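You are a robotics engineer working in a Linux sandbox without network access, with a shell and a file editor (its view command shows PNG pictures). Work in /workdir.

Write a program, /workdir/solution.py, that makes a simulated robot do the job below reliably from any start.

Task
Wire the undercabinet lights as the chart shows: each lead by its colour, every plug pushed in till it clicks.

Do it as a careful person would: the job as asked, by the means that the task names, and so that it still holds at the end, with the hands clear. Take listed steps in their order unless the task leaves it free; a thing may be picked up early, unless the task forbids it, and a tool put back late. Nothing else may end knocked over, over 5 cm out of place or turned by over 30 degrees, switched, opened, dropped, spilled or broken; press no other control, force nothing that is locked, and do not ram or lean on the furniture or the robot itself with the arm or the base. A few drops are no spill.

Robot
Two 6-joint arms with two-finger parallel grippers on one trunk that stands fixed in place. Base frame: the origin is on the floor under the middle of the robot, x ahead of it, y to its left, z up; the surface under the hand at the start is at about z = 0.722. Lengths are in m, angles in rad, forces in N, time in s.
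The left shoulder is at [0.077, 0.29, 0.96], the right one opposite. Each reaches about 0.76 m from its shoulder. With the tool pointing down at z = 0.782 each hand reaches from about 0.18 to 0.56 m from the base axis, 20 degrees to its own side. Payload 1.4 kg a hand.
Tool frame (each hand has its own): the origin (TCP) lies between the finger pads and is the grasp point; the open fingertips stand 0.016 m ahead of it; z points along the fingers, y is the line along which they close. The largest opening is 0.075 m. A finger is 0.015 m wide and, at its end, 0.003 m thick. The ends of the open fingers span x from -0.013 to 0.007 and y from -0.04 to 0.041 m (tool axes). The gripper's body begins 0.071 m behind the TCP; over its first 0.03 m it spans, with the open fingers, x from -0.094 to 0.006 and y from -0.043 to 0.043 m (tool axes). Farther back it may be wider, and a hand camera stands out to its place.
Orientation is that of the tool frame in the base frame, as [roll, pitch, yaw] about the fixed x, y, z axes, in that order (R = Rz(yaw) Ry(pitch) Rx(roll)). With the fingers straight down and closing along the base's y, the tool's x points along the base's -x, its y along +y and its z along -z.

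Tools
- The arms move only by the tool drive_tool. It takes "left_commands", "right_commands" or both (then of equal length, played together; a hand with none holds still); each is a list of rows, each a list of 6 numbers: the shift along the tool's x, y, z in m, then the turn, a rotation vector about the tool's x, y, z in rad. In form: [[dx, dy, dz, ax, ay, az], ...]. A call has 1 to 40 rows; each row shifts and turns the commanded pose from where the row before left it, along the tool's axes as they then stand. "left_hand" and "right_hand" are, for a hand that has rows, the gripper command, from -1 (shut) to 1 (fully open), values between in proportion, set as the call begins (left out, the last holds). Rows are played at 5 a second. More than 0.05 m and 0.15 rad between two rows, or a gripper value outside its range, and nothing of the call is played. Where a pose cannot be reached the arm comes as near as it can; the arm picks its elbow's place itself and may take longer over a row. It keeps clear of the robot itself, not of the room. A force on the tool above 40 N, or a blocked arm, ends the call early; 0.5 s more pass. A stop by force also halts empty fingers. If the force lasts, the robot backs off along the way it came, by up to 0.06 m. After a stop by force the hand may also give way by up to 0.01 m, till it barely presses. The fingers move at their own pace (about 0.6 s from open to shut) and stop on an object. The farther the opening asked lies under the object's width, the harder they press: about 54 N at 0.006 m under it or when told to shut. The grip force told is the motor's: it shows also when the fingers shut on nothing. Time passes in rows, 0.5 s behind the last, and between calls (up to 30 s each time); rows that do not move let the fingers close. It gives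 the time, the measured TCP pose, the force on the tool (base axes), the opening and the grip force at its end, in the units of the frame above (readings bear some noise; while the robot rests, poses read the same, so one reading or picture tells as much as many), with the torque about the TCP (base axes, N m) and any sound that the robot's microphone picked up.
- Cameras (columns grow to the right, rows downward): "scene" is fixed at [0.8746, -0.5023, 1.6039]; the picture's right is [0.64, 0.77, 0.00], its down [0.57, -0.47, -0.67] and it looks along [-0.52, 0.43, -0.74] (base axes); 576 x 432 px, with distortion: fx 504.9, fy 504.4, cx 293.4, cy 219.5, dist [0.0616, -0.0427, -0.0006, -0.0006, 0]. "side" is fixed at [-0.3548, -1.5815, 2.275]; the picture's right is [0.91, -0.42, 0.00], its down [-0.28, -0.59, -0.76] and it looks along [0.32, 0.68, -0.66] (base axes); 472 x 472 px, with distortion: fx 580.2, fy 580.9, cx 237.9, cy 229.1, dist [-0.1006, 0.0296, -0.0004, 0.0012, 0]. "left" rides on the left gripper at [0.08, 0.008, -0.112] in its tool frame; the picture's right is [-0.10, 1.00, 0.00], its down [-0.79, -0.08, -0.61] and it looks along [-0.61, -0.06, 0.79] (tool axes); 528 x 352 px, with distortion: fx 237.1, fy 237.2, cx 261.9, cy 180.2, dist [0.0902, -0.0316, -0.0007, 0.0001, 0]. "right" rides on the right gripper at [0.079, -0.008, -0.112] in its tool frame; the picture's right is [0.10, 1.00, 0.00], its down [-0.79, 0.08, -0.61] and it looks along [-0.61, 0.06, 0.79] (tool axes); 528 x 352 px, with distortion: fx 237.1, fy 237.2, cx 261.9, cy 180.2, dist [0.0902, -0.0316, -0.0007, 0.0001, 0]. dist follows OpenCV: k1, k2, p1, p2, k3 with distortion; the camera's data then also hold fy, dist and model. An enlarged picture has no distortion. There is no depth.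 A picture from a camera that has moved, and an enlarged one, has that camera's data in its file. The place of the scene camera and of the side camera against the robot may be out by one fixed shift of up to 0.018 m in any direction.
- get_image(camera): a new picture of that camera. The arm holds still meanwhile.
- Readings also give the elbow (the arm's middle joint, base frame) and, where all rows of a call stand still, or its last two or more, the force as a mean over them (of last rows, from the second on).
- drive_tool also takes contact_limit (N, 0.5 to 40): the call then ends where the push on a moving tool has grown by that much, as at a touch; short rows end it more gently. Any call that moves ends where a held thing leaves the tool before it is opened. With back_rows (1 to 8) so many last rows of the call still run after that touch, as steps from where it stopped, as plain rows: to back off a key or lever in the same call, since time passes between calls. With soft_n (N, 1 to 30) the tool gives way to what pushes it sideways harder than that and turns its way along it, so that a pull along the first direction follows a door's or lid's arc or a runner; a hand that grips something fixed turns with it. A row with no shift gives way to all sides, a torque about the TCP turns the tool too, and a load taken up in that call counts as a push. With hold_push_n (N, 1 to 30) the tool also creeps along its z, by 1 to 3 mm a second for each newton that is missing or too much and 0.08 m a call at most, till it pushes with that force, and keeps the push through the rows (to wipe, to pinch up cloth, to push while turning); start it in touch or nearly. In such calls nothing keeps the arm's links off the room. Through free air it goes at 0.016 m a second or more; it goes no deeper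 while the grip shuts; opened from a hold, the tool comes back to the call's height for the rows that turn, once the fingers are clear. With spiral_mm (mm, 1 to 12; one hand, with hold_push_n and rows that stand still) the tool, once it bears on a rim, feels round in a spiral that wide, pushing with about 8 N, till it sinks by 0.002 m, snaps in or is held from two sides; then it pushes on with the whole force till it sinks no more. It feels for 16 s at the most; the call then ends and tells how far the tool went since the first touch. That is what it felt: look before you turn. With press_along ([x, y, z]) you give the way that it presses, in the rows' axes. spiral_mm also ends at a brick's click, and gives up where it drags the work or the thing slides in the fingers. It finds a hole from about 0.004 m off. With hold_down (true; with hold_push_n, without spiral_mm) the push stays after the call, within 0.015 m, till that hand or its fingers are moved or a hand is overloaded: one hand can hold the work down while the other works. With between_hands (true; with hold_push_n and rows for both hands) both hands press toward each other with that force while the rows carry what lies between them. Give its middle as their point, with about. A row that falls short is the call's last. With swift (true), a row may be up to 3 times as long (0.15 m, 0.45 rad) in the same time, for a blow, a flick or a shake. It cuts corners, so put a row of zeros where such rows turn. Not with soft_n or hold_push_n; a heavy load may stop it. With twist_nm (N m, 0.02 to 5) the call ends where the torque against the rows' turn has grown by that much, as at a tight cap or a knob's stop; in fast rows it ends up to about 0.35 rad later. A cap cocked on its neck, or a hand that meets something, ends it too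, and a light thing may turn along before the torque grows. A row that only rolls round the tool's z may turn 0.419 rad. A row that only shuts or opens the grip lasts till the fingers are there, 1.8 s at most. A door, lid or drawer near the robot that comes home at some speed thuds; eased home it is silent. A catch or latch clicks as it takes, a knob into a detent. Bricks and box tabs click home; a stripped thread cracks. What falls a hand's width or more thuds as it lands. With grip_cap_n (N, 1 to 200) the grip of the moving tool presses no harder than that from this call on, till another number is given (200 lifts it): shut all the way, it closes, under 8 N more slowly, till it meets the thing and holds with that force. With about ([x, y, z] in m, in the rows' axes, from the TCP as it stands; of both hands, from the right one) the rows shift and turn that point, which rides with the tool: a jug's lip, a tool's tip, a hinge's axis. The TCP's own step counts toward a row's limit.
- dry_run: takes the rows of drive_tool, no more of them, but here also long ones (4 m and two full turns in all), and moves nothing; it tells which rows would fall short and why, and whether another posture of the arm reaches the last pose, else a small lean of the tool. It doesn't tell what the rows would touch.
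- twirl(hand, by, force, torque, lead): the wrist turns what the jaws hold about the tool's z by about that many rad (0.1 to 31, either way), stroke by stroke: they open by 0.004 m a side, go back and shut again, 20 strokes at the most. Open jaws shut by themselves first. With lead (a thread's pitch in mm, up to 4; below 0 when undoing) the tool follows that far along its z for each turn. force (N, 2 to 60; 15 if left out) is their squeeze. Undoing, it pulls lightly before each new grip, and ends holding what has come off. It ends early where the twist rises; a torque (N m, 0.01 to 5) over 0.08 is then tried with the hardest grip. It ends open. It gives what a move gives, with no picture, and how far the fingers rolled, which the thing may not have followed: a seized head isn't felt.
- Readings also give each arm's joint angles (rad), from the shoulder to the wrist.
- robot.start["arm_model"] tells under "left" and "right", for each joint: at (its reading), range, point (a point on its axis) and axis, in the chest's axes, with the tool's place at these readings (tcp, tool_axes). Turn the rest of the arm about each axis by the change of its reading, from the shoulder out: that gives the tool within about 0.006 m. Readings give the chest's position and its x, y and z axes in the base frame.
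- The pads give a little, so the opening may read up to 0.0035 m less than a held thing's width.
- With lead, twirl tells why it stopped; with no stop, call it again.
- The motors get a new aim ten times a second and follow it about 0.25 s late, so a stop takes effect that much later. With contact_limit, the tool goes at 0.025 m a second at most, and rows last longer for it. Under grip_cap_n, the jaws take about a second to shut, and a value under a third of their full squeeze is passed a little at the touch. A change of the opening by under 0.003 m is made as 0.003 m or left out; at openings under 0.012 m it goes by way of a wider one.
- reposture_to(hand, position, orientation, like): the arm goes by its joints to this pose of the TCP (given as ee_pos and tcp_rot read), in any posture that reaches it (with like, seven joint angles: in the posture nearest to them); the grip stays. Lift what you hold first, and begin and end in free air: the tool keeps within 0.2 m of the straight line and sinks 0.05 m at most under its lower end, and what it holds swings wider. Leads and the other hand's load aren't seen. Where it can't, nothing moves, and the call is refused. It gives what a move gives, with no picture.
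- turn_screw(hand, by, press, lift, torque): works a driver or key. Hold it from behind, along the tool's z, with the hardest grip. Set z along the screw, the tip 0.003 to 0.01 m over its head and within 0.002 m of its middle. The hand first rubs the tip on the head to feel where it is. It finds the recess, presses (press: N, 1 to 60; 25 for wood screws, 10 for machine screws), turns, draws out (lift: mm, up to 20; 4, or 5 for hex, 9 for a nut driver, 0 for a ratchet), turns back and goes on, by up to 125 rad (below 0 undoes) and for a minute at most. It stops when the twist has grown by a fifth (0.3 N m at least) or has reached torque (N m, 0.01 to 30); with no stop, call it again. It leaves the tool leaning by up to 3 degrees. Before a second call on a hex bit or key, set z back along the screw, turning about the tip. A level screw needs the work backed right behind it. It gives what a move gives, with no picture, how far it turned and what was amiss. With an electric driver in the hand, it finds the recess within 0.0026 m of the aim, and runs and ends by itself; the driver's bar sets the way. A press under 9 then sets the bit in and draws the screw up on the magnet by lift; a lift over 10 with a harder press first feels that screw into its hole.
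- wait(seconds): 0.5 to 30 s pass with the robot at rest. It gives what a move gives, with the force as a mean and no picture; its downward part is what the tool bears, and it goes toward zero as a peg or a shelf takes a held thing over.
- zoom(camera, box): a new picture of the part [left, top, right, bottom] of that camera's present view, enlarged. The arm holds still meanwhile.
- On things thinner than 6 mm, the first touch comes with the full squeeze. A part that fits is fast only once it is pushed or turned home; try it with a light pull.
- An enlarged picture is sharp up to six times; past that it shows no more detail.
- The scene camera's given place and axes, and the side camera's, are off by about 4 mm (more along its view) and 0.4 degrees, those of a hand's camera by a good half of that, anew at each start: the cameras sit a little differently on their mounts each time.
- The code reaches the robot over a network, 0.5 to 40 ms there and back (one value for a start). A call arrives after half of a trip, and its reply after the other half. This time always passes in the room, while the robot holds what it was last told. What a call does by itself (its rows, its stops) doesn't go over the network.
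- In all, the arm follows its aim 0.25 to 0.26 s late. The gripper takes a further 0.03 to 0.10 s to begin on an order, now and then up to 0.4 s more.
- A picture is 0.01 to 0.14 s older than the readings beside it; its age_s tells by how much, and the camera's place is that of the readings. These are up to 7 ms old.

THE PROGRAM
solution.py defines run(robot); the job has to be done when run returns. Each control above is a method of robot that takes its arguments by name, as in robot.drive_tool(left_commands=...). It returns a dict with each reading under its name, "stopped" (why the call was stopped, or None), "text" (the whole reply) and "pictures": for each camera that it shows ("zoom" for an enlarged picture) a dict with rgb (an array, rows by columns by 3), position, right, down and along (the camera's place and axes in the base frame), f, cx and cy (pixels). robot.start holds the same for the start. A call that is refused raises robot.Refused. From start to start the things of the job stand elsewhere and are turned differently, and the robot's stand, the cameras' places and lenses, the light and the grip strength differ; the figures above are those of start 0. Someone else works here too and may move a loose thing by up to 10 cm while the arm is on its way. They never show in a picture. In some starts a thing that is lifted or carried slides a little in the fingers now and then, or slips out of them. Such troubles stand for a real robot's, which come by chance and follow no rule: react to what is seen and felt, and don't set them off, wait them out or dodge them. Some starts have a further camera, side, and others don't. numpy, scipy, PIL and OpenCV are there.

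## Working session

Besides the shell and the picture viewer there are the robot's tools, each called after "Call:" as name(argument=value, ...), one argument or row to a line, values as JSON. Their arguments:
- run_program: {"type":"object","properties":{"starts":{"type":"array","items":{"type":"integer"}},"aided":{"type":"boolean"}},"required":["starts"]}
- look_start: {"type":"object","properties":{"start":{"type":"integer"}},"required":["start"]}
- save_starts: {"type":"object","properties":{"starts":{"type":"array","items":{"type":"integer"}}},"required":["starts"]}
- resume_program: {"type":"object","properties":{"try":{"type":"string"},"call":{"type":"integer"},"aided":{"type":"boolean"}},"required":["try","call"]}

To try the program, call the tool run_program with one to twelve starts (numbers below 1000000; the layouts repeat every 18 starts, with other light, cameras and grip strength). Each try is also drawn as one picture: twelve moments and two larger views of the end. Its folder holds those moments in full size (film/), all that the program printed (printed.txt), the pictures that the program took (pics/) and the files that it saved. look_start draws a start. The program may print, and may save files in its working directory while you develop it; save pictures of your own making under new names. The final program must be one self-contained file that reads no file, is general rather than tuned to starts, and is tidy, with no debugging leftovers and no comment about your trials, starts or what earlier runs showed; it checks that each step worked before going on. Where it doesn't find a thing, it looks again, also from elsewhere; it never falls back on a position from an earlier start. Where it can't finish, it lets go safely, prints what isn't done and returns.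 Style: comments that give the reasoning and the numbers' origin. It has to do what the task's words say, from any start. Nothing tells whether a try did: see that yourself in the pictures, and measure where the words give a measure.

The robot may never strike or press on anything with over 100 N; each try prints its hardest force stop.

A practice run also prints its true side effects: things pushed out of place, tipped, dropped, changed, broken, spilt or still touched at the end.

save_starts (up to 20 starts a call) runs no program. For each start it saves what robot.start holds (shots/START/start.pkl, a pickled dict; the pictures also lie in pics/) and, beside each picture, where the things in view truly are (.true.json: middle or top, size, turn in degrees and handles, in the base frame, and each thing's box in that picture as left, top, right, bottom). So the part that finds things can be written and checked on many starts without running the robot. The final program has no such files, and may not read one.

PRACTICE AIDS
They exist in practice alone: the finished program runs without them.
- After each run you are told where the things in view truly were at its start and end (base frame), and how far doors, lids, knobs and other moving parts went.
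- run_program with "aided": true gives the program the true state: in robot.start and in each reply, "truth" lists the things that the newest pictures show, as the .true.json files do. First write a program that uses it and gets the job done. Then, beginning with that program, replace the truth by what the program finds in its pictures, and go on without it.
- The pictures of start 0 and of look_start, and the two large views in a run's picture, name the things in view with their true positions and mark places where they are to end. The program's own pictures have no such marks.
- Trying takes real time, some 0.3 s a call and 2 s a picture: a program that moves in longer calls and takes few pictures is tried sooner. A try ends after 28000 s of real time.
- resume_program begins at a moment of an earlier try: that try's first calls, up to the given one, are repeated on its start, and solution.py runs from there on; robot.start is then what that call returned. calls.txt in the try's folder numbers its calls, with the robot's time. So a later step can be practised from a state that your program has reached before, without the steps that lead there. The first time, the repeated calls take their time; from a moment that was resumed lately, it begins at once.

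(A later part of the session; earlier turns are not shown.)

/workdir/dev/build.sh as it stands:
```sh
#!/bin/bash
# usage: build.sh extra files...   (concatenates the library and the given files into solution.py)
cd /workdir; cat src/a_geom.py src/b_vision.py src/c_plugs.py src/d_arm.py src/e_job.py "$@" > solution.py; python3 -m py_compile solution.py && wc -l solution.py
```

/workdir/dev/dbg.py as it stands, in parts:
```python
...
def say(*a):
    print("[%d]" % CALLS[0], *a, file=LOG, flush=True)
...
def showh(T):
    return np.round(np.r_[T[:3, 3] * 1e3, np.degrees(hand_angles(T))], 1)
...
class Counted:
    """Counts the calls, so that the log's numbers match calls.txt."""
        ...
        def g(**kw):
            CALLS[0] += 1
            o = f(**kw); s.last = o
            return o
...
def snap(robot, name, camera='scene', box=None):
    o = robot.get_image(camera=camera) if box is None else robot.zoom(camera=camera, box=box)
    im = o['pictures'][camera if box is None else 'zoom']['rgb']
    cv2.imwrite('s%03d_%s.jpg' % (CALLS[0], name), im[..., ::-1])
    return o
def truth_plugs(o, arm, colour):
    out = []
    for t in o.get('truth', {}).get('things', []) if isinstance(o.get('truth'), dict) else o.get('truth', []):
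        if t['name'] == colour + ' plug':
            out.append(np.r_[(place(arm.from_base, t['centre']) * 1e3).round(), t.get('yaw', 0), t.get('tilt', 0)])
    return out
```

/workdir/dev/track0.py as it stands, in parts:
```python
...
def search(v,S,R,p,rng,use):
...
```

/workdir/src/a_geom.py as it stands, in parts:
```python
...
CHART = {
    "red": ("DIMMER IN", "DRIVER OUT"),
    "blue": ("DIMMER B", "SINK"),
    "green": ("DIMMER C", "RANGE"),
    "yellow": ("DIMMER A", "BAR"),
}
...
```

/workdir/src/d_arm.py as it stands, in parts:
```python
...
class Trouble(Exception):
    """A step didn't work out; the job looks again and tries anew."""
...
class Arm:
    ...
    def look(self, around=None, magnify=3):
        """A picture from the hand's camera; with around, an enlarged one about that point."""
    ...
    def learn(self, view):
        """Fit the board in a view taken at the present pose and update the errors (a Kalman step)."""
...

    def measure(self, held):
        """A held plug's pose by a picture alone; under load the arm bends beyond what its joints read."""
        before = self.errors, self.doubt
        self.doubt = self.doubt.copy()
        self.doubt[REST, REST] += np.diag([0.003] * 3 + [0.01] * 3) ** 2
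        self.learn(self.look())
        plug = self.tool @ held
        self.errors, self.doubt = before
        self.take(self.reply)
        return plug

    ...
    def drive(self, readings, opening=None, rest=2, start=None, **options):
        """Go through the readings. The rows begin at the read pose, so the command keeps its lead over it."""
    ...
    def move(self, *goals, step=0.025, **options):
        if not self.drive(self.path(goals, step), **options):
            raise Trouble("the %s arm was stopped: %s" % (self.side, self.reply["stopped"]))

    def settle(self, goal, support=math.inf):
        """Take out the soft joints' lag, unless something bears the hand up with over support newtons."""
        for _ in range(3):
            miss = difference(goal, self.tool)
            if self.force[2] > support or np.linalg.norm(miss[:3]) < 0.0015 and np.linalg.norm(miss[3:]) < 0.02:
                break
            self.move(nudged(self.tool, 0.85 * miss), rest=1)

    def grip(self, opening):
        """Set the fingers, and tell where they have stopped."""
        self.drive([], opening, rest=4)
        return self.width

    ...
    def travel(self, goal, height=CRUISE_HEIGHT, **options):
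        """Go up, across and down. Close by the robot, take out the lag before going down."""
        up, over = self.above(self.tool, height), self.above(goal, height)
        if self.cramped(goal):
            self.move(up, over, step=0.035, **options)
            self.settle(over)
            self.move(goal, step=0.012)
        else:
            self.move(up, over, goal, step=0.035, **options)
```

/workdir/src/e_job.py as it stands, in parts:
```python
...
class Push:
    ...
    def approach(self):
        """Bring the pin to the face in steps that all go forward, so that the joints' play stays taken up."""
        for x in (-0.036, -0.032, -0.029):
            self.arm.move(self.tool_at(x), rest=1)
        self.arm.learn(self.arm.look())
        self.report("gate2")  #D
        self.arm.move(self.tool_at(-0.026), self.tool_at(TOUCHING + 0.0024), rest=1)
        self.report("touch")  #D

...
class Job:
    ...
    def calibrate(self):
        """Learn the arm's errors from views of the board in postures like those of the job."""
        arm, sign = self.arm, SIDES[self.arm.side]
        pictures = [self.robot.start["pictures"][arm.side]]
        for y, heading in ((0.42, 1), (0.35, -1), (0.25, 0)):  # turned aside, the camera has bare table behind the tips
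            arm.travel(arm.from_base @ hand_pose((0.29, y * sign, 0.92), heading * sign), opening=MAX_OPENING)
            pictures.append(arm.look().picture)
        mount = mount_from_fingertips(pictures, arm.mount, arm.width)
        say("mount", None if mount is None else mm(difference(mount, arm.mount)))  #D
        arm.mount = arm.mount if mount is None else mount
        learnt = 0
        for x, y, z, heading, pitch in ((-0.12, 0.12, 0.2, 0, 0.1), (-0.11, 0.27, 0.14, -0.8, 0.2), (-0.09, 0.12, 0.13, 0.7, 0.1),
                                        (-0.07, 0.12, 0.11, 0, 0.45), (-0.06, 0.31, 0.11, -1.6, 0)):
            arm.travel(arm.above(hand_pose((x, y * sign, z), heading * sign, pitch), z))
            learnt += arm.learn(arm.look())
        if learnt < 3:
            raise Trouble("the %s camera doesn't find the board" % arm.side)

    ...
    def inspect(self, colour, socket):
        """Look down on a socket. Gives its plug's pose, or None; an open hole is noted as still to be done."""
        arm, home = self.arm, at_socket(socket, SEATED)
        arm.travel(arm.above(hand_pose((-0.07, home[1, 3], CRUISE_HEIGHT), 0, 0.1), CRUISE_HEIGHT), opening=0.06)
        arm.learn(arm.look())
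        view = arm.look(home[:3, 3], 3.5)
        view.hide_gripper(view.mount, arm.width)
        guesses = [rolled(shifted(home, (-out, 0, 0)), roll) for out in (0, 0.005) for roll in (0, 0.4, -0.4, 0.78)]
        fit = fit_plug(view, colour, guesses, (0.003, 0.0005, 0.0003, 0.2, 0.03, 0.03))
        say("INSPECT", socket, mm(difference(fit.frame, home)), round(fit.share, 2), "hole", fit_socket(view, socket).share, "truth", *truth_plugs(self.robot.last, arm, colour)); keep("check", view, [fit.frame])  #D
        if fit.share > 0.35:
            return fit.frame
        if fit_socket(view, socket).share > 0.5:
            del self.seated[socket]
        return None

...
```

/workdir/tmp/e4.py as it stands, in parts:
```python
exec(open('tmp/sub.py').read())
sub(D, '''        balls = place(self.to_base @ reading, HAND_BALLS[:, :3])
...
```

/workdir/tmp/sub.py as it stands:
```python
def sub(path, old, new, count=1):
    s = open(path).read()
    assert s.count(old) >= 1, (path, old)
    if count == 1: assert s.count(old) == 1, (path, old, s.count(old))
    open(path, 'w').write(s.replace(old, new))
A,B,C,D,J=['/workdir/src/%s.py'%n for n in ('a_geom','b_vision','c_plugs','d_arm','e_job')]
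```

```bash
cd /workdir && cat > tmp/e5.py <<'EOF'
exec(open('tmp/sub.py').read())
sub(D, '''    def measure(self, held):''', '''    def take_bearings(self):
        """Learn from a new picture, and tell whether that worked. If not, the hand gets a second to stop swinging."""
        return self.learn(self.look()) or self.drive([], rest=3) and self.learn(self.look())

    def measure(self, held):''')
sub(D, '''        self.learn(self.look())
        plug = self.tool @ held''', '''        self.take_bearings()
        plug = self.tool @ held''')
sub(J, 'arm.learn(arm.look())', 'arm.take_bearings()', 0) if False else None
s=open(J).read()
s=s.replace('self.arm.learn(self.arm.look())','self.arm.take_bearings()').replace('arm.learn(arm.look())','arm.take_bearings()')
open(J,'w').write(s)
sub(J, '''CRUISE_HEIGHT), opening=0.06)
        arm.take_bearings()
''', '''CRUISE_HEIGHT), opening=0.06, rest=6)
        if not arm.take_bearings():
            return None
''')
sub(D, '''            self.move(up, over, step=0.035, **options)
            self.settle(over)
            self.move(goal, step=0.012)
''', '''            self.move(up, over, step=0.035, **options)
            self.settle(over)
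            self.move(goal, step=0.012, **options)
''')
EOF
python3 tmp/e5.py; grep -n "take_bearings" src/*.py; dev/build.sh dev/dbg.py; grep -h STOPPED runs/02[4-9]*/log.txt runs/031*/log.txt | cut -c1-200; grep -h inhand runs/028*/log.txt runs/031*/log.txt | python3 -c "
import sys,re,numpy as np
R=np.array([[float(x) for x in re.search(r'inhand \[(.*?)\]',l).group(1).split()] for l in sys.stdin])
print(len(R)); print(np.percentile(R,[0,2,50,98,100],axis=0))"
```

```text
src/d_arm.py:217:    def take_bearings(self):
src/d_arm.py:226:        self.take_bearings()
src/e_job.py:171:        self.arm.take_bearings()
src/e_job.py:305:            learnt += arm.take_bearings()
src/e_job.py:339:            arm.take_bearings()
src/e_job.py:544:            arm.take_bearings()
src/e_job.py:584:        if not arm.take_bearings():
src/e_job.py:604:            arm.take_bearings()
1731 solution.py
[377] STOPPED stops so far: 1 / stopped in row 3 (right hand): the arm was blocked; the commanded pose is now the measured one
[229] STOPPED stops so far: 1 / stopped in row 3 (left hand): the arm was blocked; the commanded pose is now the measured one
[478] STOPPED stops so far: 1 / stopped in row 3 (right hand): the arm was blocked; the commanded pose is now the measured one
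[215] STOPPED stops so far: 1, the hardest at 69 N / stopped in row 3 (left hand): the force on the tool passed its limit at 69 N (the readings are from after the stop) (hand on the robot's body); the
[432] STOPPED stops so far: 1, the hardest at 63 N / stopped in row 3 (right hand): the force on the tool passed its limit at 63 N (the readings are from after the stop); the commanded pose is now the
[449] STOPPED stops so far: 2, the hardest at 63 N / stopped in row 3 (right hand): the force on the tool passed its limit at 47 N (the readings are from after the stop); the commanded pose is now the
192
[[-5.1   -0.4   -3.8   -0.7   -1.6   -1.3  ]
 [-2.49  -0.3   -3.1   -0.5   -1.    -1.118]
 [ 0.     0.1   -0.4    0.1    0.3    0.1  ]
 [ 1.718  0.7    1.818  0.5    1.5    1.118]
 [ 2.2    1.     2.6    0.7    3.9    1.4  ]]
```

```bash
cd /workdir && cat > dev/inject.py <<'EOF'

# ---- fault injection: let go of a carried plug part way through a move, to exercise the recovery
def run(robot):
    robot = Counted(robot)
    job = Job(robot)
    for colour in CHART:
        say("T0", colour, *truth_plugs(robot.start, job.arms["left"], colour))
    rng = np.random.default_rng(int(abs(job.arms["left"].to_base[1, 3]) * 1e7))
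    plain = Arm.move
    left = [3]
    def move(arm, *goals, step=0.025, **options):
        if job.held is not None and goals and max(g[2, 3] for g in goals) > 0.07 and left[0] and rng.random() < 0.2:
            left[0] -= 1
            path = arm.path(goals, step)
            arm.drive(path[:1 + int(rng.uniform(0.2, 1) * len(path))], rest=0)
            arm.grip(0.03); arm.grip(0)
            say("INJECT", showh(arm.tool)); snap(robot, "inject")
            raise Trouble("injected slip")
        return plain(arm, *goals, step=step, **options)
    Arm.move = move
    job.run()
EOF
dev/build.sh dev/dbg.py dev/inject.py
```

```text
1752 solution.py
```

Call:
run_program(
  starts=[68,69,54,55,56,57,59,61,62,63,64,66],
  aided=true,
)

```text
start 68: the program ran to its end; ended at 693 s after 548 calls; force stops 0; side effects: none; picture: runs/037_start68/film.png
truly, at the start (base frame, m): red lead middle [0.444, 0.53, 0.725]; red plug middle [0.312, 0.521, 0.729], turned -77.0 degrees; red plug middle [0.321, 0.48, 0.729], turned -77.0 degrees; blue lead middle [0.369, 0.389, 0.725]; blue plug middle [0.247, 0.437, 0.729], turned -103.0 degrees; blue plug middle [0.237, 0.396, 0.729], turned -103.0 degrees; green lead middle [0.366, -0.287, 0.725]; green plug middle [0.236, -0.267, 0.729], turned -89.0 degrees; green plug middle [0.236, -0.309, 0.729], turned -89.0 degrees; yellow lead middle [0.56, -0.404, 0.725]; yellow plug middle [0.431, -0.377, 0.729], turned -92.0 degrees; yellow plug middle [0.43, -0.419, 0.729], turned -92.0 degrees
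truly, at the end (base frame, m): red lead middle [0.295, 0.196, 0.738]; red plug middle [0.416, 0.122, 0.758], turned 90.0 degrees; red plug middle [0.416, 0.293, 0.758], turned 90.0 degrees; blue lead middle [0.3, 0.093, 0.735]; blue plug middle [0.416, 0.03, 0.758], turned 90.0 degrees; blue plug middle [0.416, 0.198, 0.758], turned 91.0 degrees; green lead middle [0.292, -0.039, 0.735]; green plug middle [0.416, -0.092, 0.758], turned 90.0 degrees; green plug middle [0.415, -0.016, 0.758], turned 90.0 degrees; yellow lead middle [0.306, -0.051, 0.739]; yellow plug middle [0.416, -0.18, 0.758], turned 90.0 degrees; yellow plug middle [0.416, 0.076, 0.758], turned 90.0 degrees
Trying anew: injected slip
All eight plugs are in.

start 69: the program ran to its end; ended at 724 s after 561 calls; force stops 0; side effects: none; picture: runs/037_start69/film.png
truly, at the start (base frame, m): red lead middle [0.534, 0.393, 0.725]; red plug middle [0.405, 0.419, 0.729], turned -92.0 degrees; red plug middle [0.404, 0.377, 0.729], turned -92.0 degrees; blue lead middle [0.427, 0.263, 0.725]; blue plug middle [0.321, 0.238, 0.729], turned -100.0 degrees; blue plug middle [0.314, 0.197, 0.729], turned -100.0 degrees; green lead middle [0.47, -0.363, 0.725]; green plug middle [0.351, -0.305, 0.729], turned -74.0 degrees; green plug middle [0.363, -0.345, 0.729], turned -74.0 degrees; yellow lead middle [0.378, -0.381, 0.725]; yellow plug middle [0.246, -0.361, 0.729], turned -64.0 degrees; yellow plug middle [0.265, -0.398, 0.729], turned -64.0 degrees
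truly, at the end (base frame, m): red lead middle [0.294, 0.102, 0.737]; red plug middle [0.416, 0.022, 0.758], turned 90.0 degrees; red plug middle [0.416, 0.193, 0.759], turned 90.0 degrees; blue lead middle [0.309, -0.02, 0.734]; blue plug middle [0.416, -0.07, 0.758], turned 90.0 degrees; blue plug middle [0.416, 0.098, 0.758], turned 90.0 degrees; green lead middle [0.316, -0.094, 0.738]; green plug middle [0.416, -0.192, 0.758], turned 90.0 degrees; green plug middle [0.416, -0.116, 0.758], turned 90.0 degrees; yellow lead middle [0.307, -0.14, 0.745]; yellow plug middle [0.415, -0.28, 0.758], turned 140.0 degrees; yellow plug middle [0.416, -0.024, 0.758], turned 62.0 degrees
Trying anew: injected slip
All eight plugs are in.

start 54: the program ran to its end; ended at 723 s after 570 calls; force stops 0; side effects: none; picture: runs/037_start54/film.png
truly, at the start (base frame, m): red lead middle [0.502, 0.394, 0.725]; red plug middle [0.41, 0.488, 0.729], turned -126.0 degrees; red plug middle [0.385, 0.454, 0.729], turned -126.0 degrees; blue lead middle [0.363, 0.403, 0.73]; blue plug middle [0.234, 0.381, 0.729], turned -70.0 degrees; blue plug middle [0.248, 0.341, 0.729], turned -70.0 degrees; green lead middle [0.39, -0.284, 0.725]; green plug middle [0.258, -0.258, 0.729], turned -68.0 degrees; green plug middle [0.274, -0.297, 0.729], turned -68.0 degrees; yellow lead middle [0.353, -0.467, 0.725]; yellow plug middle [0.237, -0.405, 0.729], turned -109.0 degrees; yellow plug middle [0.223, -0.445, 0.729], turned -109.0 degrees
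truly, at the end (base frame, m): red lead middle [0.298, 0.139, 0.739]; red plug middle [0.416, 0.072, 0.758], turned 83.0 degrees; red plug middle [0.416, 0.243, 0.759], turned 90.0 degrees; blue lead middle [0.295, 0.054, 0.738]; blue plug middle [0.416, -0.02, 0.758], turned 69.0 degrees; blue plug middle [0.416, 0.148, 0.758], turned 90.0 degrees; green lead middle [0.307, -0.055, 0.735]; green plug middle [0.416, -0.142, 0.758], turned 90.0 degrees; green plug middle [0.416, -0.066, 0.758], turned 90.0 degrees; yellow lead middle [0.307, -0.091, 0.74]; yellow plug middle [0.416, -0.23, 0.759], turned 90.0 degrees; yellow plug middle [0.416, 0.026, 0.758], turned 90.0 degrees
Trying anew: injected slip
Trying anew: injected slip
Trying anew: injected slip
All eight plugs are in.

start 55: the program ran to its end; ended at 745 s after 597 calls; force stops 0; side effects: none; picture: runs/037_start55/film.png
truly, at the start (base frame, m): red lead middle [0.596, 0.629, 0.725]; red plug middle [0.477, 0.574, 0.729], turned -56.0 degrees; red plug middle [0.5, 0.539, 0.729], turned -56.0 degrees; blue lead middle [0.572, 0.456, 0.725]; blue plug middle [0.442, 0.472, 0.729], turned -88.0 degrees; blue plug middle [0.443, 0.43, 0.729], turned -88.0 degrees; green lead middle [0.436, -0.191, 0.725]; green plug middle [0.333, -0.11, 0.729], turned -119.0 degrees; green plug middle [0.312, -0.146, 0.729], turned -119.0 degrees; yellow lead middle [0.465, -0.339, 0.725]; yellow plug middle [0.341, -0.296, 0.729], turned -100.0 degrees; yellow plug middle [0.334, -0.337, 0.729], turned -100.0 degrees
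truly, at the end (base frame, m): red lead middle [0.344, 0.248, 0.738]; red plug middle [0.466, 0.172, 0.758], turned 90.0 degrees; red plug middle [0.466, 0.343, 0.758], turned 91.0 degrees; blue lead middle [0.345, 0.157, 0.735]; blue plug middle [0.466, 0.08, 0.758], turned 90.0 degrees; blue plug middle [0.466, 0.248, 0.758], turned 90.0 degrees; green lead middle [0.342, 0.013, 0.735]; green plug middle [0.466, -0.042, 0.758], turned 90.0 degrees; green plug middle [0.466, 0.034, 0.758], turned 90.0 degrees; yellow lead middle [0.355, 0.001, 0.739]; yellow plug middle [0.466, -0.13, 0.758], turned 90.0 degrees; yellow plug middle [0.466, 0.126, 0.758], turned 90.0 degrees
Trying anew: injected slip
Trying anew: injected slip
Trying anew: injected slip
All eight plugs are in.

start 56: the program ran to its end; ended at 1021 s after 826 calls; force stops 0; side effects: none; picture: runs/037_start56/film.png
truly, at the start (base frame, m): red lead middle [0.463, 0.491, 0.725]; red plug middle [0.332, 0.504, 0.729], turned -87.0 degrees; red plug middle [0.334, 0.462, 0.729], turned -87.0 degrees; blue lead middle [0.473, 0.394, 0.725]; blue plug middle [0.357, 0.332, 0.729], turned -53.0 degrees; blue plug middle [0.382, 0.298, 0.729], turned -53.0 degrees; green lead middle [0.396, -0.294, 0.725]; green plug middle [0.3, -0.203, 0.729], turned -124.0 degrees; green plug middle [0.277, -0.238, 0.729], turned -124.0 degrees; yellow lead middle [0.404, -0.408, 0.725]; yellow plug middle [0.273, -0.422, 0.729], turned -75.0 degrees; yellow plug middle [0.284, -0.462, 0.729], turned -75.0 degrees
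truly, at the end (base frame, m): red lead middle [0.297, 0.14, 0.74]; red plug middle [0.416, 0.072, 0.758], turned 71.0 degrees; red plug middle [0.416, 0.243, 0.758], turned 90.0 degrees; blue lead middle [0.294, 0.057, 0.736]; blue plug middle [0.416, -0.02, 0.758], turned 90.0 degrees; blue plug middle [0.416, 0.148, 0.758], turned 90.0 degrees; green lead middle [0.3, -0.065, 0.744]; green plug middle [0.416, -0.142, 0.758], turned 150.0 degrees; green plug middle [0.415, -0.066, 0.757], turned -90.0 degrees; yellow lead middle [0.304, -0.103, 0.74]; yellow plug middle [0.415, -0.23, 0.757], turned 90.0 degrees; yellow plug middle [0.416, 0.026, 0.758], turned 90.0 degrees
Trying anew: injected slip
Trying anew: injected slip
Trying anew: the yellow plug isn't where it was seen
Trying anew: the fingers didn't close on the yellow cord alone
Trying anew: the yellow plug isn't where it was seen
Trying anew: the yellow plug isn't where it was seen
Trying anew: the fingers didn't close on the yellow cord alone
Trying anew: the yellow plug isn't where it was seen
Trying anew: the yellow plug isn't where it was seen
Trying anew: the right arm can't push into DIMMER A in this grip
Trying anew: injected slip
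All eight plugs are in.

start 57: the program ran to its end; ended at 734 s after 592 calls; force stops 0; side effects: none; picture: runs/037_start57/film.png
truly, at the start (base frame, m): red lead middle [0.408, 0.5, 0.725]; red plug middle [0.302, 0.578, 0.729], turned -117.0 degrees; red plug middle [0.283, 0.54, 0.729], turned -117.0 degrees; blue lead middle [0.412, 0.251, 0.749]; blue plug middle [0.38, 0.374, 0.729], turned -121.0 degrees; blue plug middle [0.358, 0.338, 0.729], turned -121.0 degrees; green lead middle [0.423, -0.199, 0.725]; green plug middle [0.293, -0.166, 0.729], turned -86.0 degrees; green plug middle [0.296, -0.208, 0.729], turned -86.0 degrees; yellow lead middle [0.554, -0.299, 0.725]; yellow plug middle [0.423, -0.286, 0.729], turned -86.0 degrees; yellow plug middle [0.426, -0.328, 0.729], turned -86.0 degrees
truly, at the end (base frame, m): red lead middle [0.295, 0.253, 0.737]; red plug middle [0.416, 0.172, 0.758], turned 90.0 degrees; red plug middle [0.416, 0.343, 0.758], turned 90.0 degrees; blue lead middle [0.316, 0.188, 0.74]; blue plug middle [0.416, 0.08, 0.758], turned 117.0 degrees; blue plug middle [0.416, 0.248, 0.758], turned 90.0 degrees; green lead middle [0.298, 0.031, 0.735]; green plug middle [0.416, -0.042, 0.758], turned 90.0 degrees; green plug middle [0.416, 0.034, 0.758], turned 90.0 degrees; yellow lead middle [0.306, 0.001, 0.739]; yellow plug middle [0.416, -0.13, 0.758], turned 90.0 degrees; yellow plug middle [0.416, 0.126, 0.758], turned 90.0 degrees
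Trying anew: injected slip
Trying anew: injected slip
Trying anew: injected slip
All eight plugs are in.

start 59: the program ran to its end; ended at 763 s after 599 calls; force stops 0; side effects: none; picture: runs/037_start59/film.png
truly, at the start (base frame, m): red lead middle [0.56, 0.331, 0.725]; red plug middle [0.439, 0.382, 0.729], turned -104.0 degrees; red plug middle [0.429, 0.342, 0.729], turned -104.0 degrees; blue lead middle [0.392, 0.195, 0.725]; blue plug middle [0.267, 0.153, 0.729], turned -62.0 degrees; blue plug middle [0.287, 0.116, 0.729], turned -62.0 degrees; green lead middle [0.394, -0.466, 0.725]; green plug middle [0.296, -0.378, 0.729], turned -123.0 degrees; green plug middle [0.273, -0.413, 0.729], turned -123.0 degrees; yellow lead middle [0.398, -0.437, 0.727]; yellow plug middle [0.28, -0.488, 0.729], turned -57.0 degrees; yellow plug middle [0.303, -0.523, 0.729], turned -57.0 degrees
truly, at the end (base frame, m): red lead middle [0.347, 0.04, 0.739]; red plug middle [0.466, -0.028, 0.758], turned 86.0 degrees; red plug middle [0.466, 0.143, 0.758], turned 90.0 degrees; blue lead middle [0.344, -0.045, 0.737]; blue plug middle [0.466, -0.12, 0.758], turned 63.0 degrees; blue plug middle [0.466, 0.048, 0.758], turned 91.0 degrees; green lead middle [0.346, -0.174, 0.738]; green plug middle [0.466, -0.242, 0.758], turned 90.0 degrees; green plug middle [0.466, -0.166, 0.758], turned 146.0 degrees; yellow lead middle [0.354, -0.201, 0.741]; yellow plug middle [0.466, -0.33, 0.758], turned 90.0 degrees; yellow plug middle [0.466, -0.074, 0.758], turned 90.0 degrees
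Trying anew: injected slip
Trying anew: injected slip
Trying anew: injected slip
All eight plugs are in.

start 61: the program ran to its end; ended at 789 s after 609 calls; force stops 0; side effects: none; picture: runs/037_start61/film.png
truly, at the start (base frame, m): red lead middle [0.552, 0.377, 0.725]; red plug middle [0.42, 0.379, 0.729], turned -82.0 degrees; red plug middle [0.426, 0.338, 0.729], turned -82.0 degrees; blue lead middle [0.447, 0.3, 0.725]; blue plug middle [0.316, 0.299, 0.729], turned -80.0 degrees; blue plug middle [0.323, 0.258, 0.729], turned -80.0 degrees; green lead middle [0.432, -0.373, 0.725]; green plug middle [0.32, -0.299, 0.729], turned -90.0 degrees; green plug middle [0.32, -0.341, 0.729], turned -90.0 degrees; yellow lead middle [0.396, -0.511, 0.725]; yellow plug middle [0.271, -0.471, 0.729], turned -98.0 degrees; yellow plug middle [0.265, -0.513, 0.729], turned -98.0 degrees
truly, at the end (base frame, m): red lead middle [0.345, 0.044, 0.742]; red plug middle [0.466, -0.028, 0.758], turned 56.0 degrees; red plug middle [0.466, 0.143, 0.758], turned 90.0 degrees; blue lead middle [0.345, -0.049, 0.738]; blue plug middle [0.466, -0.12, 0.758], turned 64.0 degrees; blue plug middle [0.466, 0.048, 0.758], turned 90.0 degrees; green lead middle [0.357, -0.154, 0.735]; green plug middle [0.466, -0.242, 0.758], turned 90.0 degrees; green plug middle [0.466, -0.166, 0.758], turned 90.0 degrees; yellow lead middle [0.356, -0.196, 0.74]; yellow plug middle [0.465, -0.33, 0.758], turned 90.0 degrees; yellow plug middle [0.466, -0.074, 0.758], turned 53.0 degrees
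Trying anew: injected slip
Trying anew: injected slip
Trying anew: injected slip
All eight plugs are in.

start 62: the program ran to its end; ended at 994 s after 824 calls; force stops 0; side effects: wj blue lead a on the floor; wj blue lead b on the floor; picture: runs/037_start62/film.png
truly, at the start (base frame, m): red lead middle [0.552, 0.393, 0.725]; red plug middle [0.429, 0.44, 0.729], turned -101.0 degrees; red plug middle [0.42, 0.399, 0.729], turned -101.0 degrees; blue lead middle [0.375, 0.341, 0.725]; blue plug middle [0.263, 0.402, 0.729], turned -118.0 degrees; blue plug middle [0.244, 0.365, 0.729], turned -118.0 degrees; green lead middle [0.451, -0.313, 0.726]; green plug middle [0.319, -0.297, 0.729], turned -81.0 degrees; green plug middle [0.325, -0.338, 0.729], turned -81.0 degrees; yellow lead middle [0.36, -0.374, 0.725]; yellow plug middle [0.233, -0.409, 0.729], turned -65.0 degrees; yellow plug middle [0.25, -0.447, 0.729], turned -65.0 degrees
truly, at the end (base frame, m): red lead middle [0.295, 0.147, 0.736]; red plug middle [0.416, 0.072, 0.758], turned 90.0 degrees; red plug middle [0.416, 0.243, 0.758], turned 90.0 degrees; blue lead middle [0.17, 0.363, 0.003]; blue plug middle [0.251, 0.559, 0.008], turned 147.0 degrees; blue plug middle [-0.001, 0.27, 0.011], turned -112.0 degrees; green lead middle [0.302, -0.081, 0.739]; green plug middle [0.416, -0.066, 0.758], turned 112.0 degrees; green plug middle [0.416, -0.142, 0.758], turned 131.0 degrees; yellow lead middle [0.306, -0.103, 0.739]; yellow plug middle [0.416, -0.23, 0.758], turned 90.0 degrees; yellow plug middle [0.416, 0.026, 0.758], turned 90.0 degrees
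Trying anew: injected slip
Trying anew: injected slip
Trying anew: a blue plug and its cord are out of sight
Trying anew: a blue plug and its cord are out of sight
Trying anew: a blue plug and its cord are out of sight
Trying anew: a blue plug and its cord are out of sight
Trying anew: a blue plug and its cord are out of sight
Trying anew: a blue plug and its cord are out of sight
Trying anew: a blue plug and its cord are out of sight
Trying anew: injected slip
Trying anew: a blue plug and its cord are out of sight
Trying anew: a blue plug and its cord are out of sight
Trying anew: a blue plug and its cord are out of sight
Trying anew: a blue plug and its cord are out of sight
Trying anew: a blue plug and its cord are out of sight
Trying anew: a blue plug and its cord are out of sight
Trying anew: a blue plug and its cord are out of sight
Trying anew: a blue plug and its cord are out of sight
Trying anew: a blue plug and its cord are out of sight
Not done, or not seen to be home: blue in DIMMER B, blue in SINK

start 63: the program ran to its end; ended at 719 s after 583 calls; force stops 0; side effects: none; picture: runs/037_start63/film.png
truly, at the start (base frame, m): red lead middle [0.402, 0.548, 0.725]; red plug middle [0.277, 0.505, 0.729], turned -62.0 degrees; red plug middle [0.297, 0.468, 0.729], turned -62.0 degrees; blue lead middle [0.447, 0.39, 0.725]; blue plug middle [0.319, 0.422, 0.729], turned -95.0 degrees; blue plug middle [0.316, 0.38, 0.729], turned -95.0 degrees; green lead middle [0.486, -0.312, 0.725]; green plug middle [0.38, -0.235, 0.729], turned -117.0 degrees; green plug middle [0.36, -0.272, 0.729], turned -117.0 degrees; yellow lead middle [0.395, -0.442, 0.725]; yellow plug middle [0.3, -0.35, 0.729], turned -125.0 degrees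; yellow plug middle [0.276, -0.385, 0.729], turned -125.0 degrees
truly, at the end (base frame, m): red lead middle [0.345, 0.196, 0.737]; red plug middle [0.466, 0.122, 0.758], turned 90.0 degrees; red plug middle [0.466, 0.293, 0.758], turned 90.0 degrees; blue lead middle [0.348, 0.098, 0.736]; blue plug middle [0.466, 0.03, 0.758], turned 81.0 degrees; blue plug middle [0.466, 0.198, 0.758], turned 90.0 degrees; green lead middle [0.342, -0.035, 0.735]; green plug middle [0.466, -0.092, 0.758], turned 90.0 degrees; green plug middle [0.466, -0.016, 0.758], turned 90.0 degrees; yellow lead middle [0.355, -0.049, 0.739]; yellow plug middle [0.466, -0.18, 0.758], turned 90.0 degrees; yellow plug middle [0.466, 0.076, 0.758], turned 90.0 degrees
Trying anew: injected slip
Trying anew: injected slip
Trying anew: injected slip
All eight plugs are in.

start 64: the program ran to its end; ended at 1048 s after 817 calls; force stops 0; side effects: none; picture: runs/037_start64/film.png
truly, at the start (base frame, m): red lead middle [0.414, 0.519, 0.725]; red plug middle [0.292, 0.569, 0.729], turned -103.0 degrees; red plug middle [0.283, 0.528, 0.729], turned -103.0 degrees; blue lead middle [0.489, 0.421, 0.725]; blue plug middle [0.374, 0.458, 0.729], turned -117.0 degrees; blue plug middle [0.355, 0.421, 0.729], turned -117.0 degrees; green lead middle [0.483, -0.222, 0.725]; green plug middle [0.362, -0.164, 0.729], turned -99.0 degrees; green plug middle [0.356, -0.205, 0.729], turned -99.0 degrees; yellow lead middle [0.486, -0.297, 0.725]; yellow plug middle [0.356, -0.273, 0.729], turned -91.0 degrees; yellow plug middle [0.355, -0.315, 0.729], turned -91.0 degrees
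truly, at the end (base frame, m): red lead middle [0.298, 0.239, 0.738]; red plug middle [0.416, 0.172, 0.758], turned 84.0 degrees; red plug middle [0.416, 0.343, 0.758], turned 91.0 degrees; blue lead middle [0.298, 0.144, 0.735]; blue plug middle [0.416, 0.08, 0.758], turned 90.0 degrees; blue plug middle [0.416, 0.248, 0.758], turned 90.0 degrees; green lead middle [0.263, 0.033, 0.729]; green plug middle [0.322, -0.09, 0.729], turned 60.0 degrees; green plug middle [0.416, 0.034, 0.758], turned 90.0 degrees; yellow lead middle [0.305, 0.004, 0.738]; yellow plug middle [0.416, -0.13, 0.758], turned 90.0 degrees; yellow plug middle [0.416, 0.126, 0.758], turned 90.0 degrees
Trying anew: injected slip
Trying anew: injected slip
Trying anew: no grip suits the green plug as it lies
Trying anew: no grip suits the green plug as it lies
Trying anew: no grip reaches a green plug or its cord
Trying anew: no grip reaches a green plug or its cord
Trying anew: no grip reaches a green plug or its cord
Trying anew: no grip reaches a green plug or its cord
Trying anew: no grip reaches a green plug or its cord
Trying anew: no grip reaches a green plug or its cord
Trying anew: no grip reaches a green plug or its cord
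Trying anew: no grip reaches a green plug or its cord
Trying anew: the right hand doesn't get to where it is sent
Not done, or not seen to be home: green in RANGE

start 66: the program ran to its end; ended at 679 s after 528 calls; force stops 0; side effects: none; picture: runs/037_start66/film.png
truly, at the start (base frame, m): red lead middle [0.371, 0.495, 0.725]; red plug middle [0.246, 0.454, 0.729], turned -63.0 degrees; red plug middle [0.266, 0.417, 0.729], turned -63.0 degrees; blue lead middle [0.42, 0.319, 0.725]; blue plug middle [0.296, 0.345, 0.729], turned -102.0 degrees; blue plug middle [0.287, 0.303, 0.729], turned -102.0 degrees; green lead middle [0.365, -0.278, 0.725]; green plug middle [0.239, -0.23, 0.729], turned -84.0 degrees; green plug middle [0.244, -0.271, 0.729], turned -84.0 degrees; yellow lead middle [0.44, -0.432, 0.725]; yellow plug middle [0.308, -0.433, 0.729], turned -80.0 degrees; yellow plug middle [0.315, -0.474, 0.729], turned -80.0 degrees; wiring chart middle [0.668, -0.064, 0.855], turned -93.0 degrees
truly, at the end (base frame, m): red lead middle [0.295, 0.144, 0.738]; red plug middle [0.416, 0.072, 0.758], turned 90.0 degrees; red plug middle [0.416, 0.243, 0.759], turned 90.0 degrees; blue lead middle [0.297, 0.046, 0.734]; blue plug middle [0.416, -0.02, 0.758], turned 90.0 degrees; blue plug middle [0.416, 0.148, 0.758], turned 91.0 degrees; green lead middle [0.313, -0.049, 0.738]; green plug middle [0.416, -0.142, 0.758], turned 90.0 degrees; green plug middle [0.416, -0.066, 0.758], turned 170.0 degrees; yellow lead middle [0.305, -0.102, 0.738]; yellow plug middle [0.416, -0.23, 0.758], turned 90.0 degrees; yellow plug middle [0.416, 0.026, 0.758], turned 90.0 degrees
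Trying anew: injected slip
All eight plugs are in.
```

```bash
cd /workdir && F='^\[[0-9]*\] \(learn \|push\|spot\|gate2\|touch\|hole\|rub\|INSPECT\|edge roll\|inhand\|DEPTH\|T0\|over\)'; echo == 64; grep -v "$F" runs/037_start64/log.txt | awk -F'[][]' '$2>=250' | cut -c1-200 | head -70; echo == 62;  grep -v "$F" runs/037_start62/log.txt | awk -F'[][]' '$2<=110' | cut -c1-200
```

```text
== 64
[258] mount [-2.6 -1.6  5.1  0.   0.   0. ]
[276] SURVEY green [ -67.3 -266.2    7.2  170.6   -1.    -0.5] [ -74.  -307.4    7.2  170.5   -1.    -0.9] truth [ -76. -278.    7.  -99.   90.] [ -83. -319.    7.  -99.   90.]
[283] closed 0.013 [ 1.1  0.5 -0.4 -0.2 -0.1  0. ] [-3.  -1.   3.2] 0.032
[283] landing [-110.  -100.     6.9  114.9    0.     0. ] 1.0
[286] hang [-122.4 -241.7  475.2  -68.5   -8.3   47.4] [ -81. -299.   30.   -6.   11.] [-126. -250.  473. -158.   95.]
[301] SURVEY green [-108.6  -92.3    9.3   66.7   10.2    1. ] [ -67.  -293.1    7.2  -17.7    1.     0.7] truth [ -76. -305.    7.   73.   90.] [-115. -104.    9.  157.   81.]
[306] closed 0.013 [ 0.1  1.   0.6  0.5 -0.1  0.1] [1.  2.6 4.2] 0.022
[330] SEATED DIMMER C [-15.5  -0.4  -0.3  -0.4  -0.    0.3] [2.2 3.6 3.3] 
[342] SURVEY green [ -66.6 -293.     7.   -28.4    0.5   -0.5] truth [ -75. -305.    7.   62.   90.] [-19. -81.  36.  90.  90.]
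[347] closed 0.013 [ 2.2 -1.2  0.2 -0.1 -0.3 -0.1] [0.3 2.2 1.6] 0.032
[350] INJECT [ -73.4 -215.7   82.8  -14.5   27.4    0.4]
[351] TROUBLE injected slip
[362] SURVEY green [ -51.9 -224.3    7.   -21.3   -0.4   -0.6] truth [ -60. -236.    7.   69.   90.] [-19. -81.  36.  90.  90.]
[368] closed 0.0131 [ 0.4 -0.  -0.9 -0.1 -0.1  0.2] [-3.3 -2.7  4. ] 0.032
[371] INJECT [ -82.3 -145.6   78.7   -0.1   26.2    0. ]
[372] TROUBLE injected slip
[383] SURVEY green [ -45.8 -162.4    7.3  -10.9   -0.9    1.9] truth [ -53. -174.    7.   79.   90.] [-19. -81.  36.  90.  90.]
[383] BY CORD [ -45.8 -162.4    7.3  -10.9   -0.9    1.9]
[388] closed 0.002 [ 0.1 -0.6 -0.7  0.1 -0.1  0.2] [-0.4  2.3  0.1] 0.032
[388] landing [-110.  -190.     6.9  -26.7    0.     0. ] -1.0
[402] SURVEY green [-112.5 -195.9    7.8  -29.3   -2.6    2.6] truth [-120. -208.    7.   60.   90.] [-19. -81.  36.  90.  90.]
[408] closed 0.0131 [ 0.5  1.2 -1.  -0.1 -0.2  0.2] [-0.  -0.2  4.9] 0.032
[408] landing [-110.  -190.     6.9  -26.7    0.     0. ] -1.0
[422] SURVEY green [-109.2 -190.3    7.9  -26.1   -2.7    3. ] truth [-117. -202.    7.   64.   90.] [-19. -81.  36.  90.  90.]
[427] closed 0.0131 [ 0.5 -0.5  0.6 -0.3 -0.   0.3] [-1.9 -3.3  2.5] 0.032
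[427] landing [-110.  -190.     6.9  -26.7    0.     0. ] -1.0
[441] SURVEY green [-110.4 -188.9    9.3  -25.1    9.     2.9] truth [-118. -201.    7.   64.   90.] [-19. -81.  36.  90.  90.]
[445] TROUBLE no grip suits the green plug as it lies
[455] SURVEY green [-110.4 -188.9    9.   -25.1    7.5    3. ] truth [-118. -201.    7.   64.   90.] [-19. -81.  36.  90.  90.]
[460] TROUBLE no grip suits the green plug as it lies
[471] SURVEY yellow [ -73.  -375.2    7.4  178.6    0.4    3.6] [ -74.1 -416.9    7.4  178.9   -0.8    3.1] truth [ -83. -387.    7.  -91.   90.] [ -85. -429.    7.  -91.   90.]
[477] closed 0.013 [-0.   0.7  0.6  0.   0.1 -0.1] [ 3.6 -0.2  2.5] 0.032
[477] landing [-110.  -100.     6.9  106.3    0.     0. ] 1.0
[480] hang [-123.7 -239.6  474.5  -80.6  -17.2   45.2] [ -94. -305.   33.   -5.    1.] [-125. -247.  470. -170.   96.]
[495] SURVEY yellow [-111.4  -93.4   10.7   62.5   16.     2.1] [ -74.7 -290.6    7.7  -18.2   -2.3    2.2] truth [ -83. -303.    7.   71.   90.] [-118. -105.   11.  152.   73.]
[502] closed 0.013 [-0.1  1.3 -0.5  0.1  0.1 -0.2] [ 0.1 -0.3  2.3] 0.022
[526] SEATED DIMMER A [-14.7  -0.1  -0.7   0.3  -0.3   0.7] [4.1 8.9 3.1] 
[538] SURVEY yellow [ -78.1 -282.8    7.5  -58.5   -1.7   -1.6] truth [ -86. -295.    7.   32.   90.] [-18.  11.  36.  90.  90.]
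[546] closed 0.013 [-0.   0.   0.3  0.   0.1  0.1] [-0.9 -0.1  3.1] 0.032
[578] SEATED BAR [-15.    0.6  -0.5   0.    0.3   0.8] [1.5 2.4 1.1] 
[624] SURVEY green truth [-115. -204.    7.   60.   90.] [-19. -81.  36.  90.  90.]
[624] BY CORD [ -90.  -196.     6.9  -14.     0.     0. ]
[624] TROUBLE no grip reaches a green plug or its cord
[645] SURVEY green truth [-115. -204.    7.   60.   90.] [-19. -81.  36.  90.  90.]
[645] BY CORD [ -90.  -196.     6.9  -14.3    0.     0. ]
[645] TROUBLE no grip reaches a green plug or its cord
[666] SURVEY green truth [-115. -204.    7.   60.   90.] [-19. -81.  36.  90.  90.]
[666] BY CORD [ -92.  -200.     6.9  -28.6    0.     0. ]
[666] TROUBLE no grip reaches a green plug or its cord
[687] SURVEY green truth [-115. -204.    7.   60.   90.] [-19. -81.  36.  90.  90.]
[687] BY CORD [ -90.  -196.     6.9  -14.     0.     0. ]
[687] TROUBLE no grip reaches a green plug or its cord
[708] SURVEY green truth [-115. -204.    7.   60.   90.] [-19. -81.  36.  90.  90.]
[708] BY CORD [ -90.  -196.     6.9  -13.5    0.     0. ]
[708] TROUBLE no grip reaches a green plug or its cord
[729] SURVEY green truth [-115. -204.    7.   60.   90.] [-19. -81.  36.  90.  90.]
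[729] BY CORD [ -90.  -198.     6.9  -20.8    0.     0. ]
[729] TROUBLE no grip reaches a green plug or its cord
[750] SURVEY green truth [-115. -204.    7.   60.   90.] [-19. -81.  36.  90.  90.]
[750] BY CORD [ -90.  -196.     6.9  -13.5    0.     0. ]
[750] TROUBLE no grip reaches a green plug or its cord
[771] SURVEY green truth [-115. -204.    7.   60.   90.] [-19. -81.  36.  90.  90.]
[771] BY CORD [ -90.  -198.     6.9  -20.4    0.     0. ]
[771] TROUBLE no grip reaches a green plug or its cord
[784] SURVEY green [-108.5 -193.7    9.3  -24.2   10.     0.6] truth [-115. -204.    7.   60.   90.] [-19. -81.  36.  90.  90.]
[784] BY CORD [-108.5 -193.7    9.3  -24.2   10.     0.6]
[790] TROUBLE the right hand doesn't get to where it is sent
[816] END ['green in RANGE'] [816]
== 62
[0] board [428.6   2.3 722.    2.6   0.    0. ]
[7] mount [ 2.1  0.1 -2.3  0.   0.   0. ]
[25] SURVEY blue [-185.7  361.9    7.4  151.3   -1.7   -1.4] [-165.9  398.5    7.8  151.7   -2.5    2.5] truth [-148.  407.    7. -118.   90.] [-168.  371.    7. -118.   90.]
[31] closed 0.013 [-0.5  0.4 -0.6  0.   0.3 -0.2] [2.6 0.5 2.7] 0.032
[31] landing [-110.    40.     6.9 -105.5    0.     0. ] -1.0
[34] INJECT [-133.8  264.5  300.8  -28.    21.7    4.6]
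[35] TROUBLE injected slip
[58] SURVEY blue [-204.   349.8    7.2  149.8   -0.1   -2.5] truth [-256.  295.    9.   74.  101.] [-187.  358.    7.   60.   90.]
[67] closed 0.013 [ 1.2 -0.4 -0.6  0.2  0.1  0. ] [-2.9  0.4  2.7] 0.032
[67] landing [-110.    40.     6.9 -105.5    0.     0. ] -1
[70] INJECT [-151.4  251.7  285.9  -29.9   18.7    3.8]
[71] TROUBLE injected slip
[93] SURVEY blue truth [-153.  564. -714.  147.   85.] [-417.  287. -711. -112.   98.]
[93] TROUBLE a blue plug and its cord are out of sight
```

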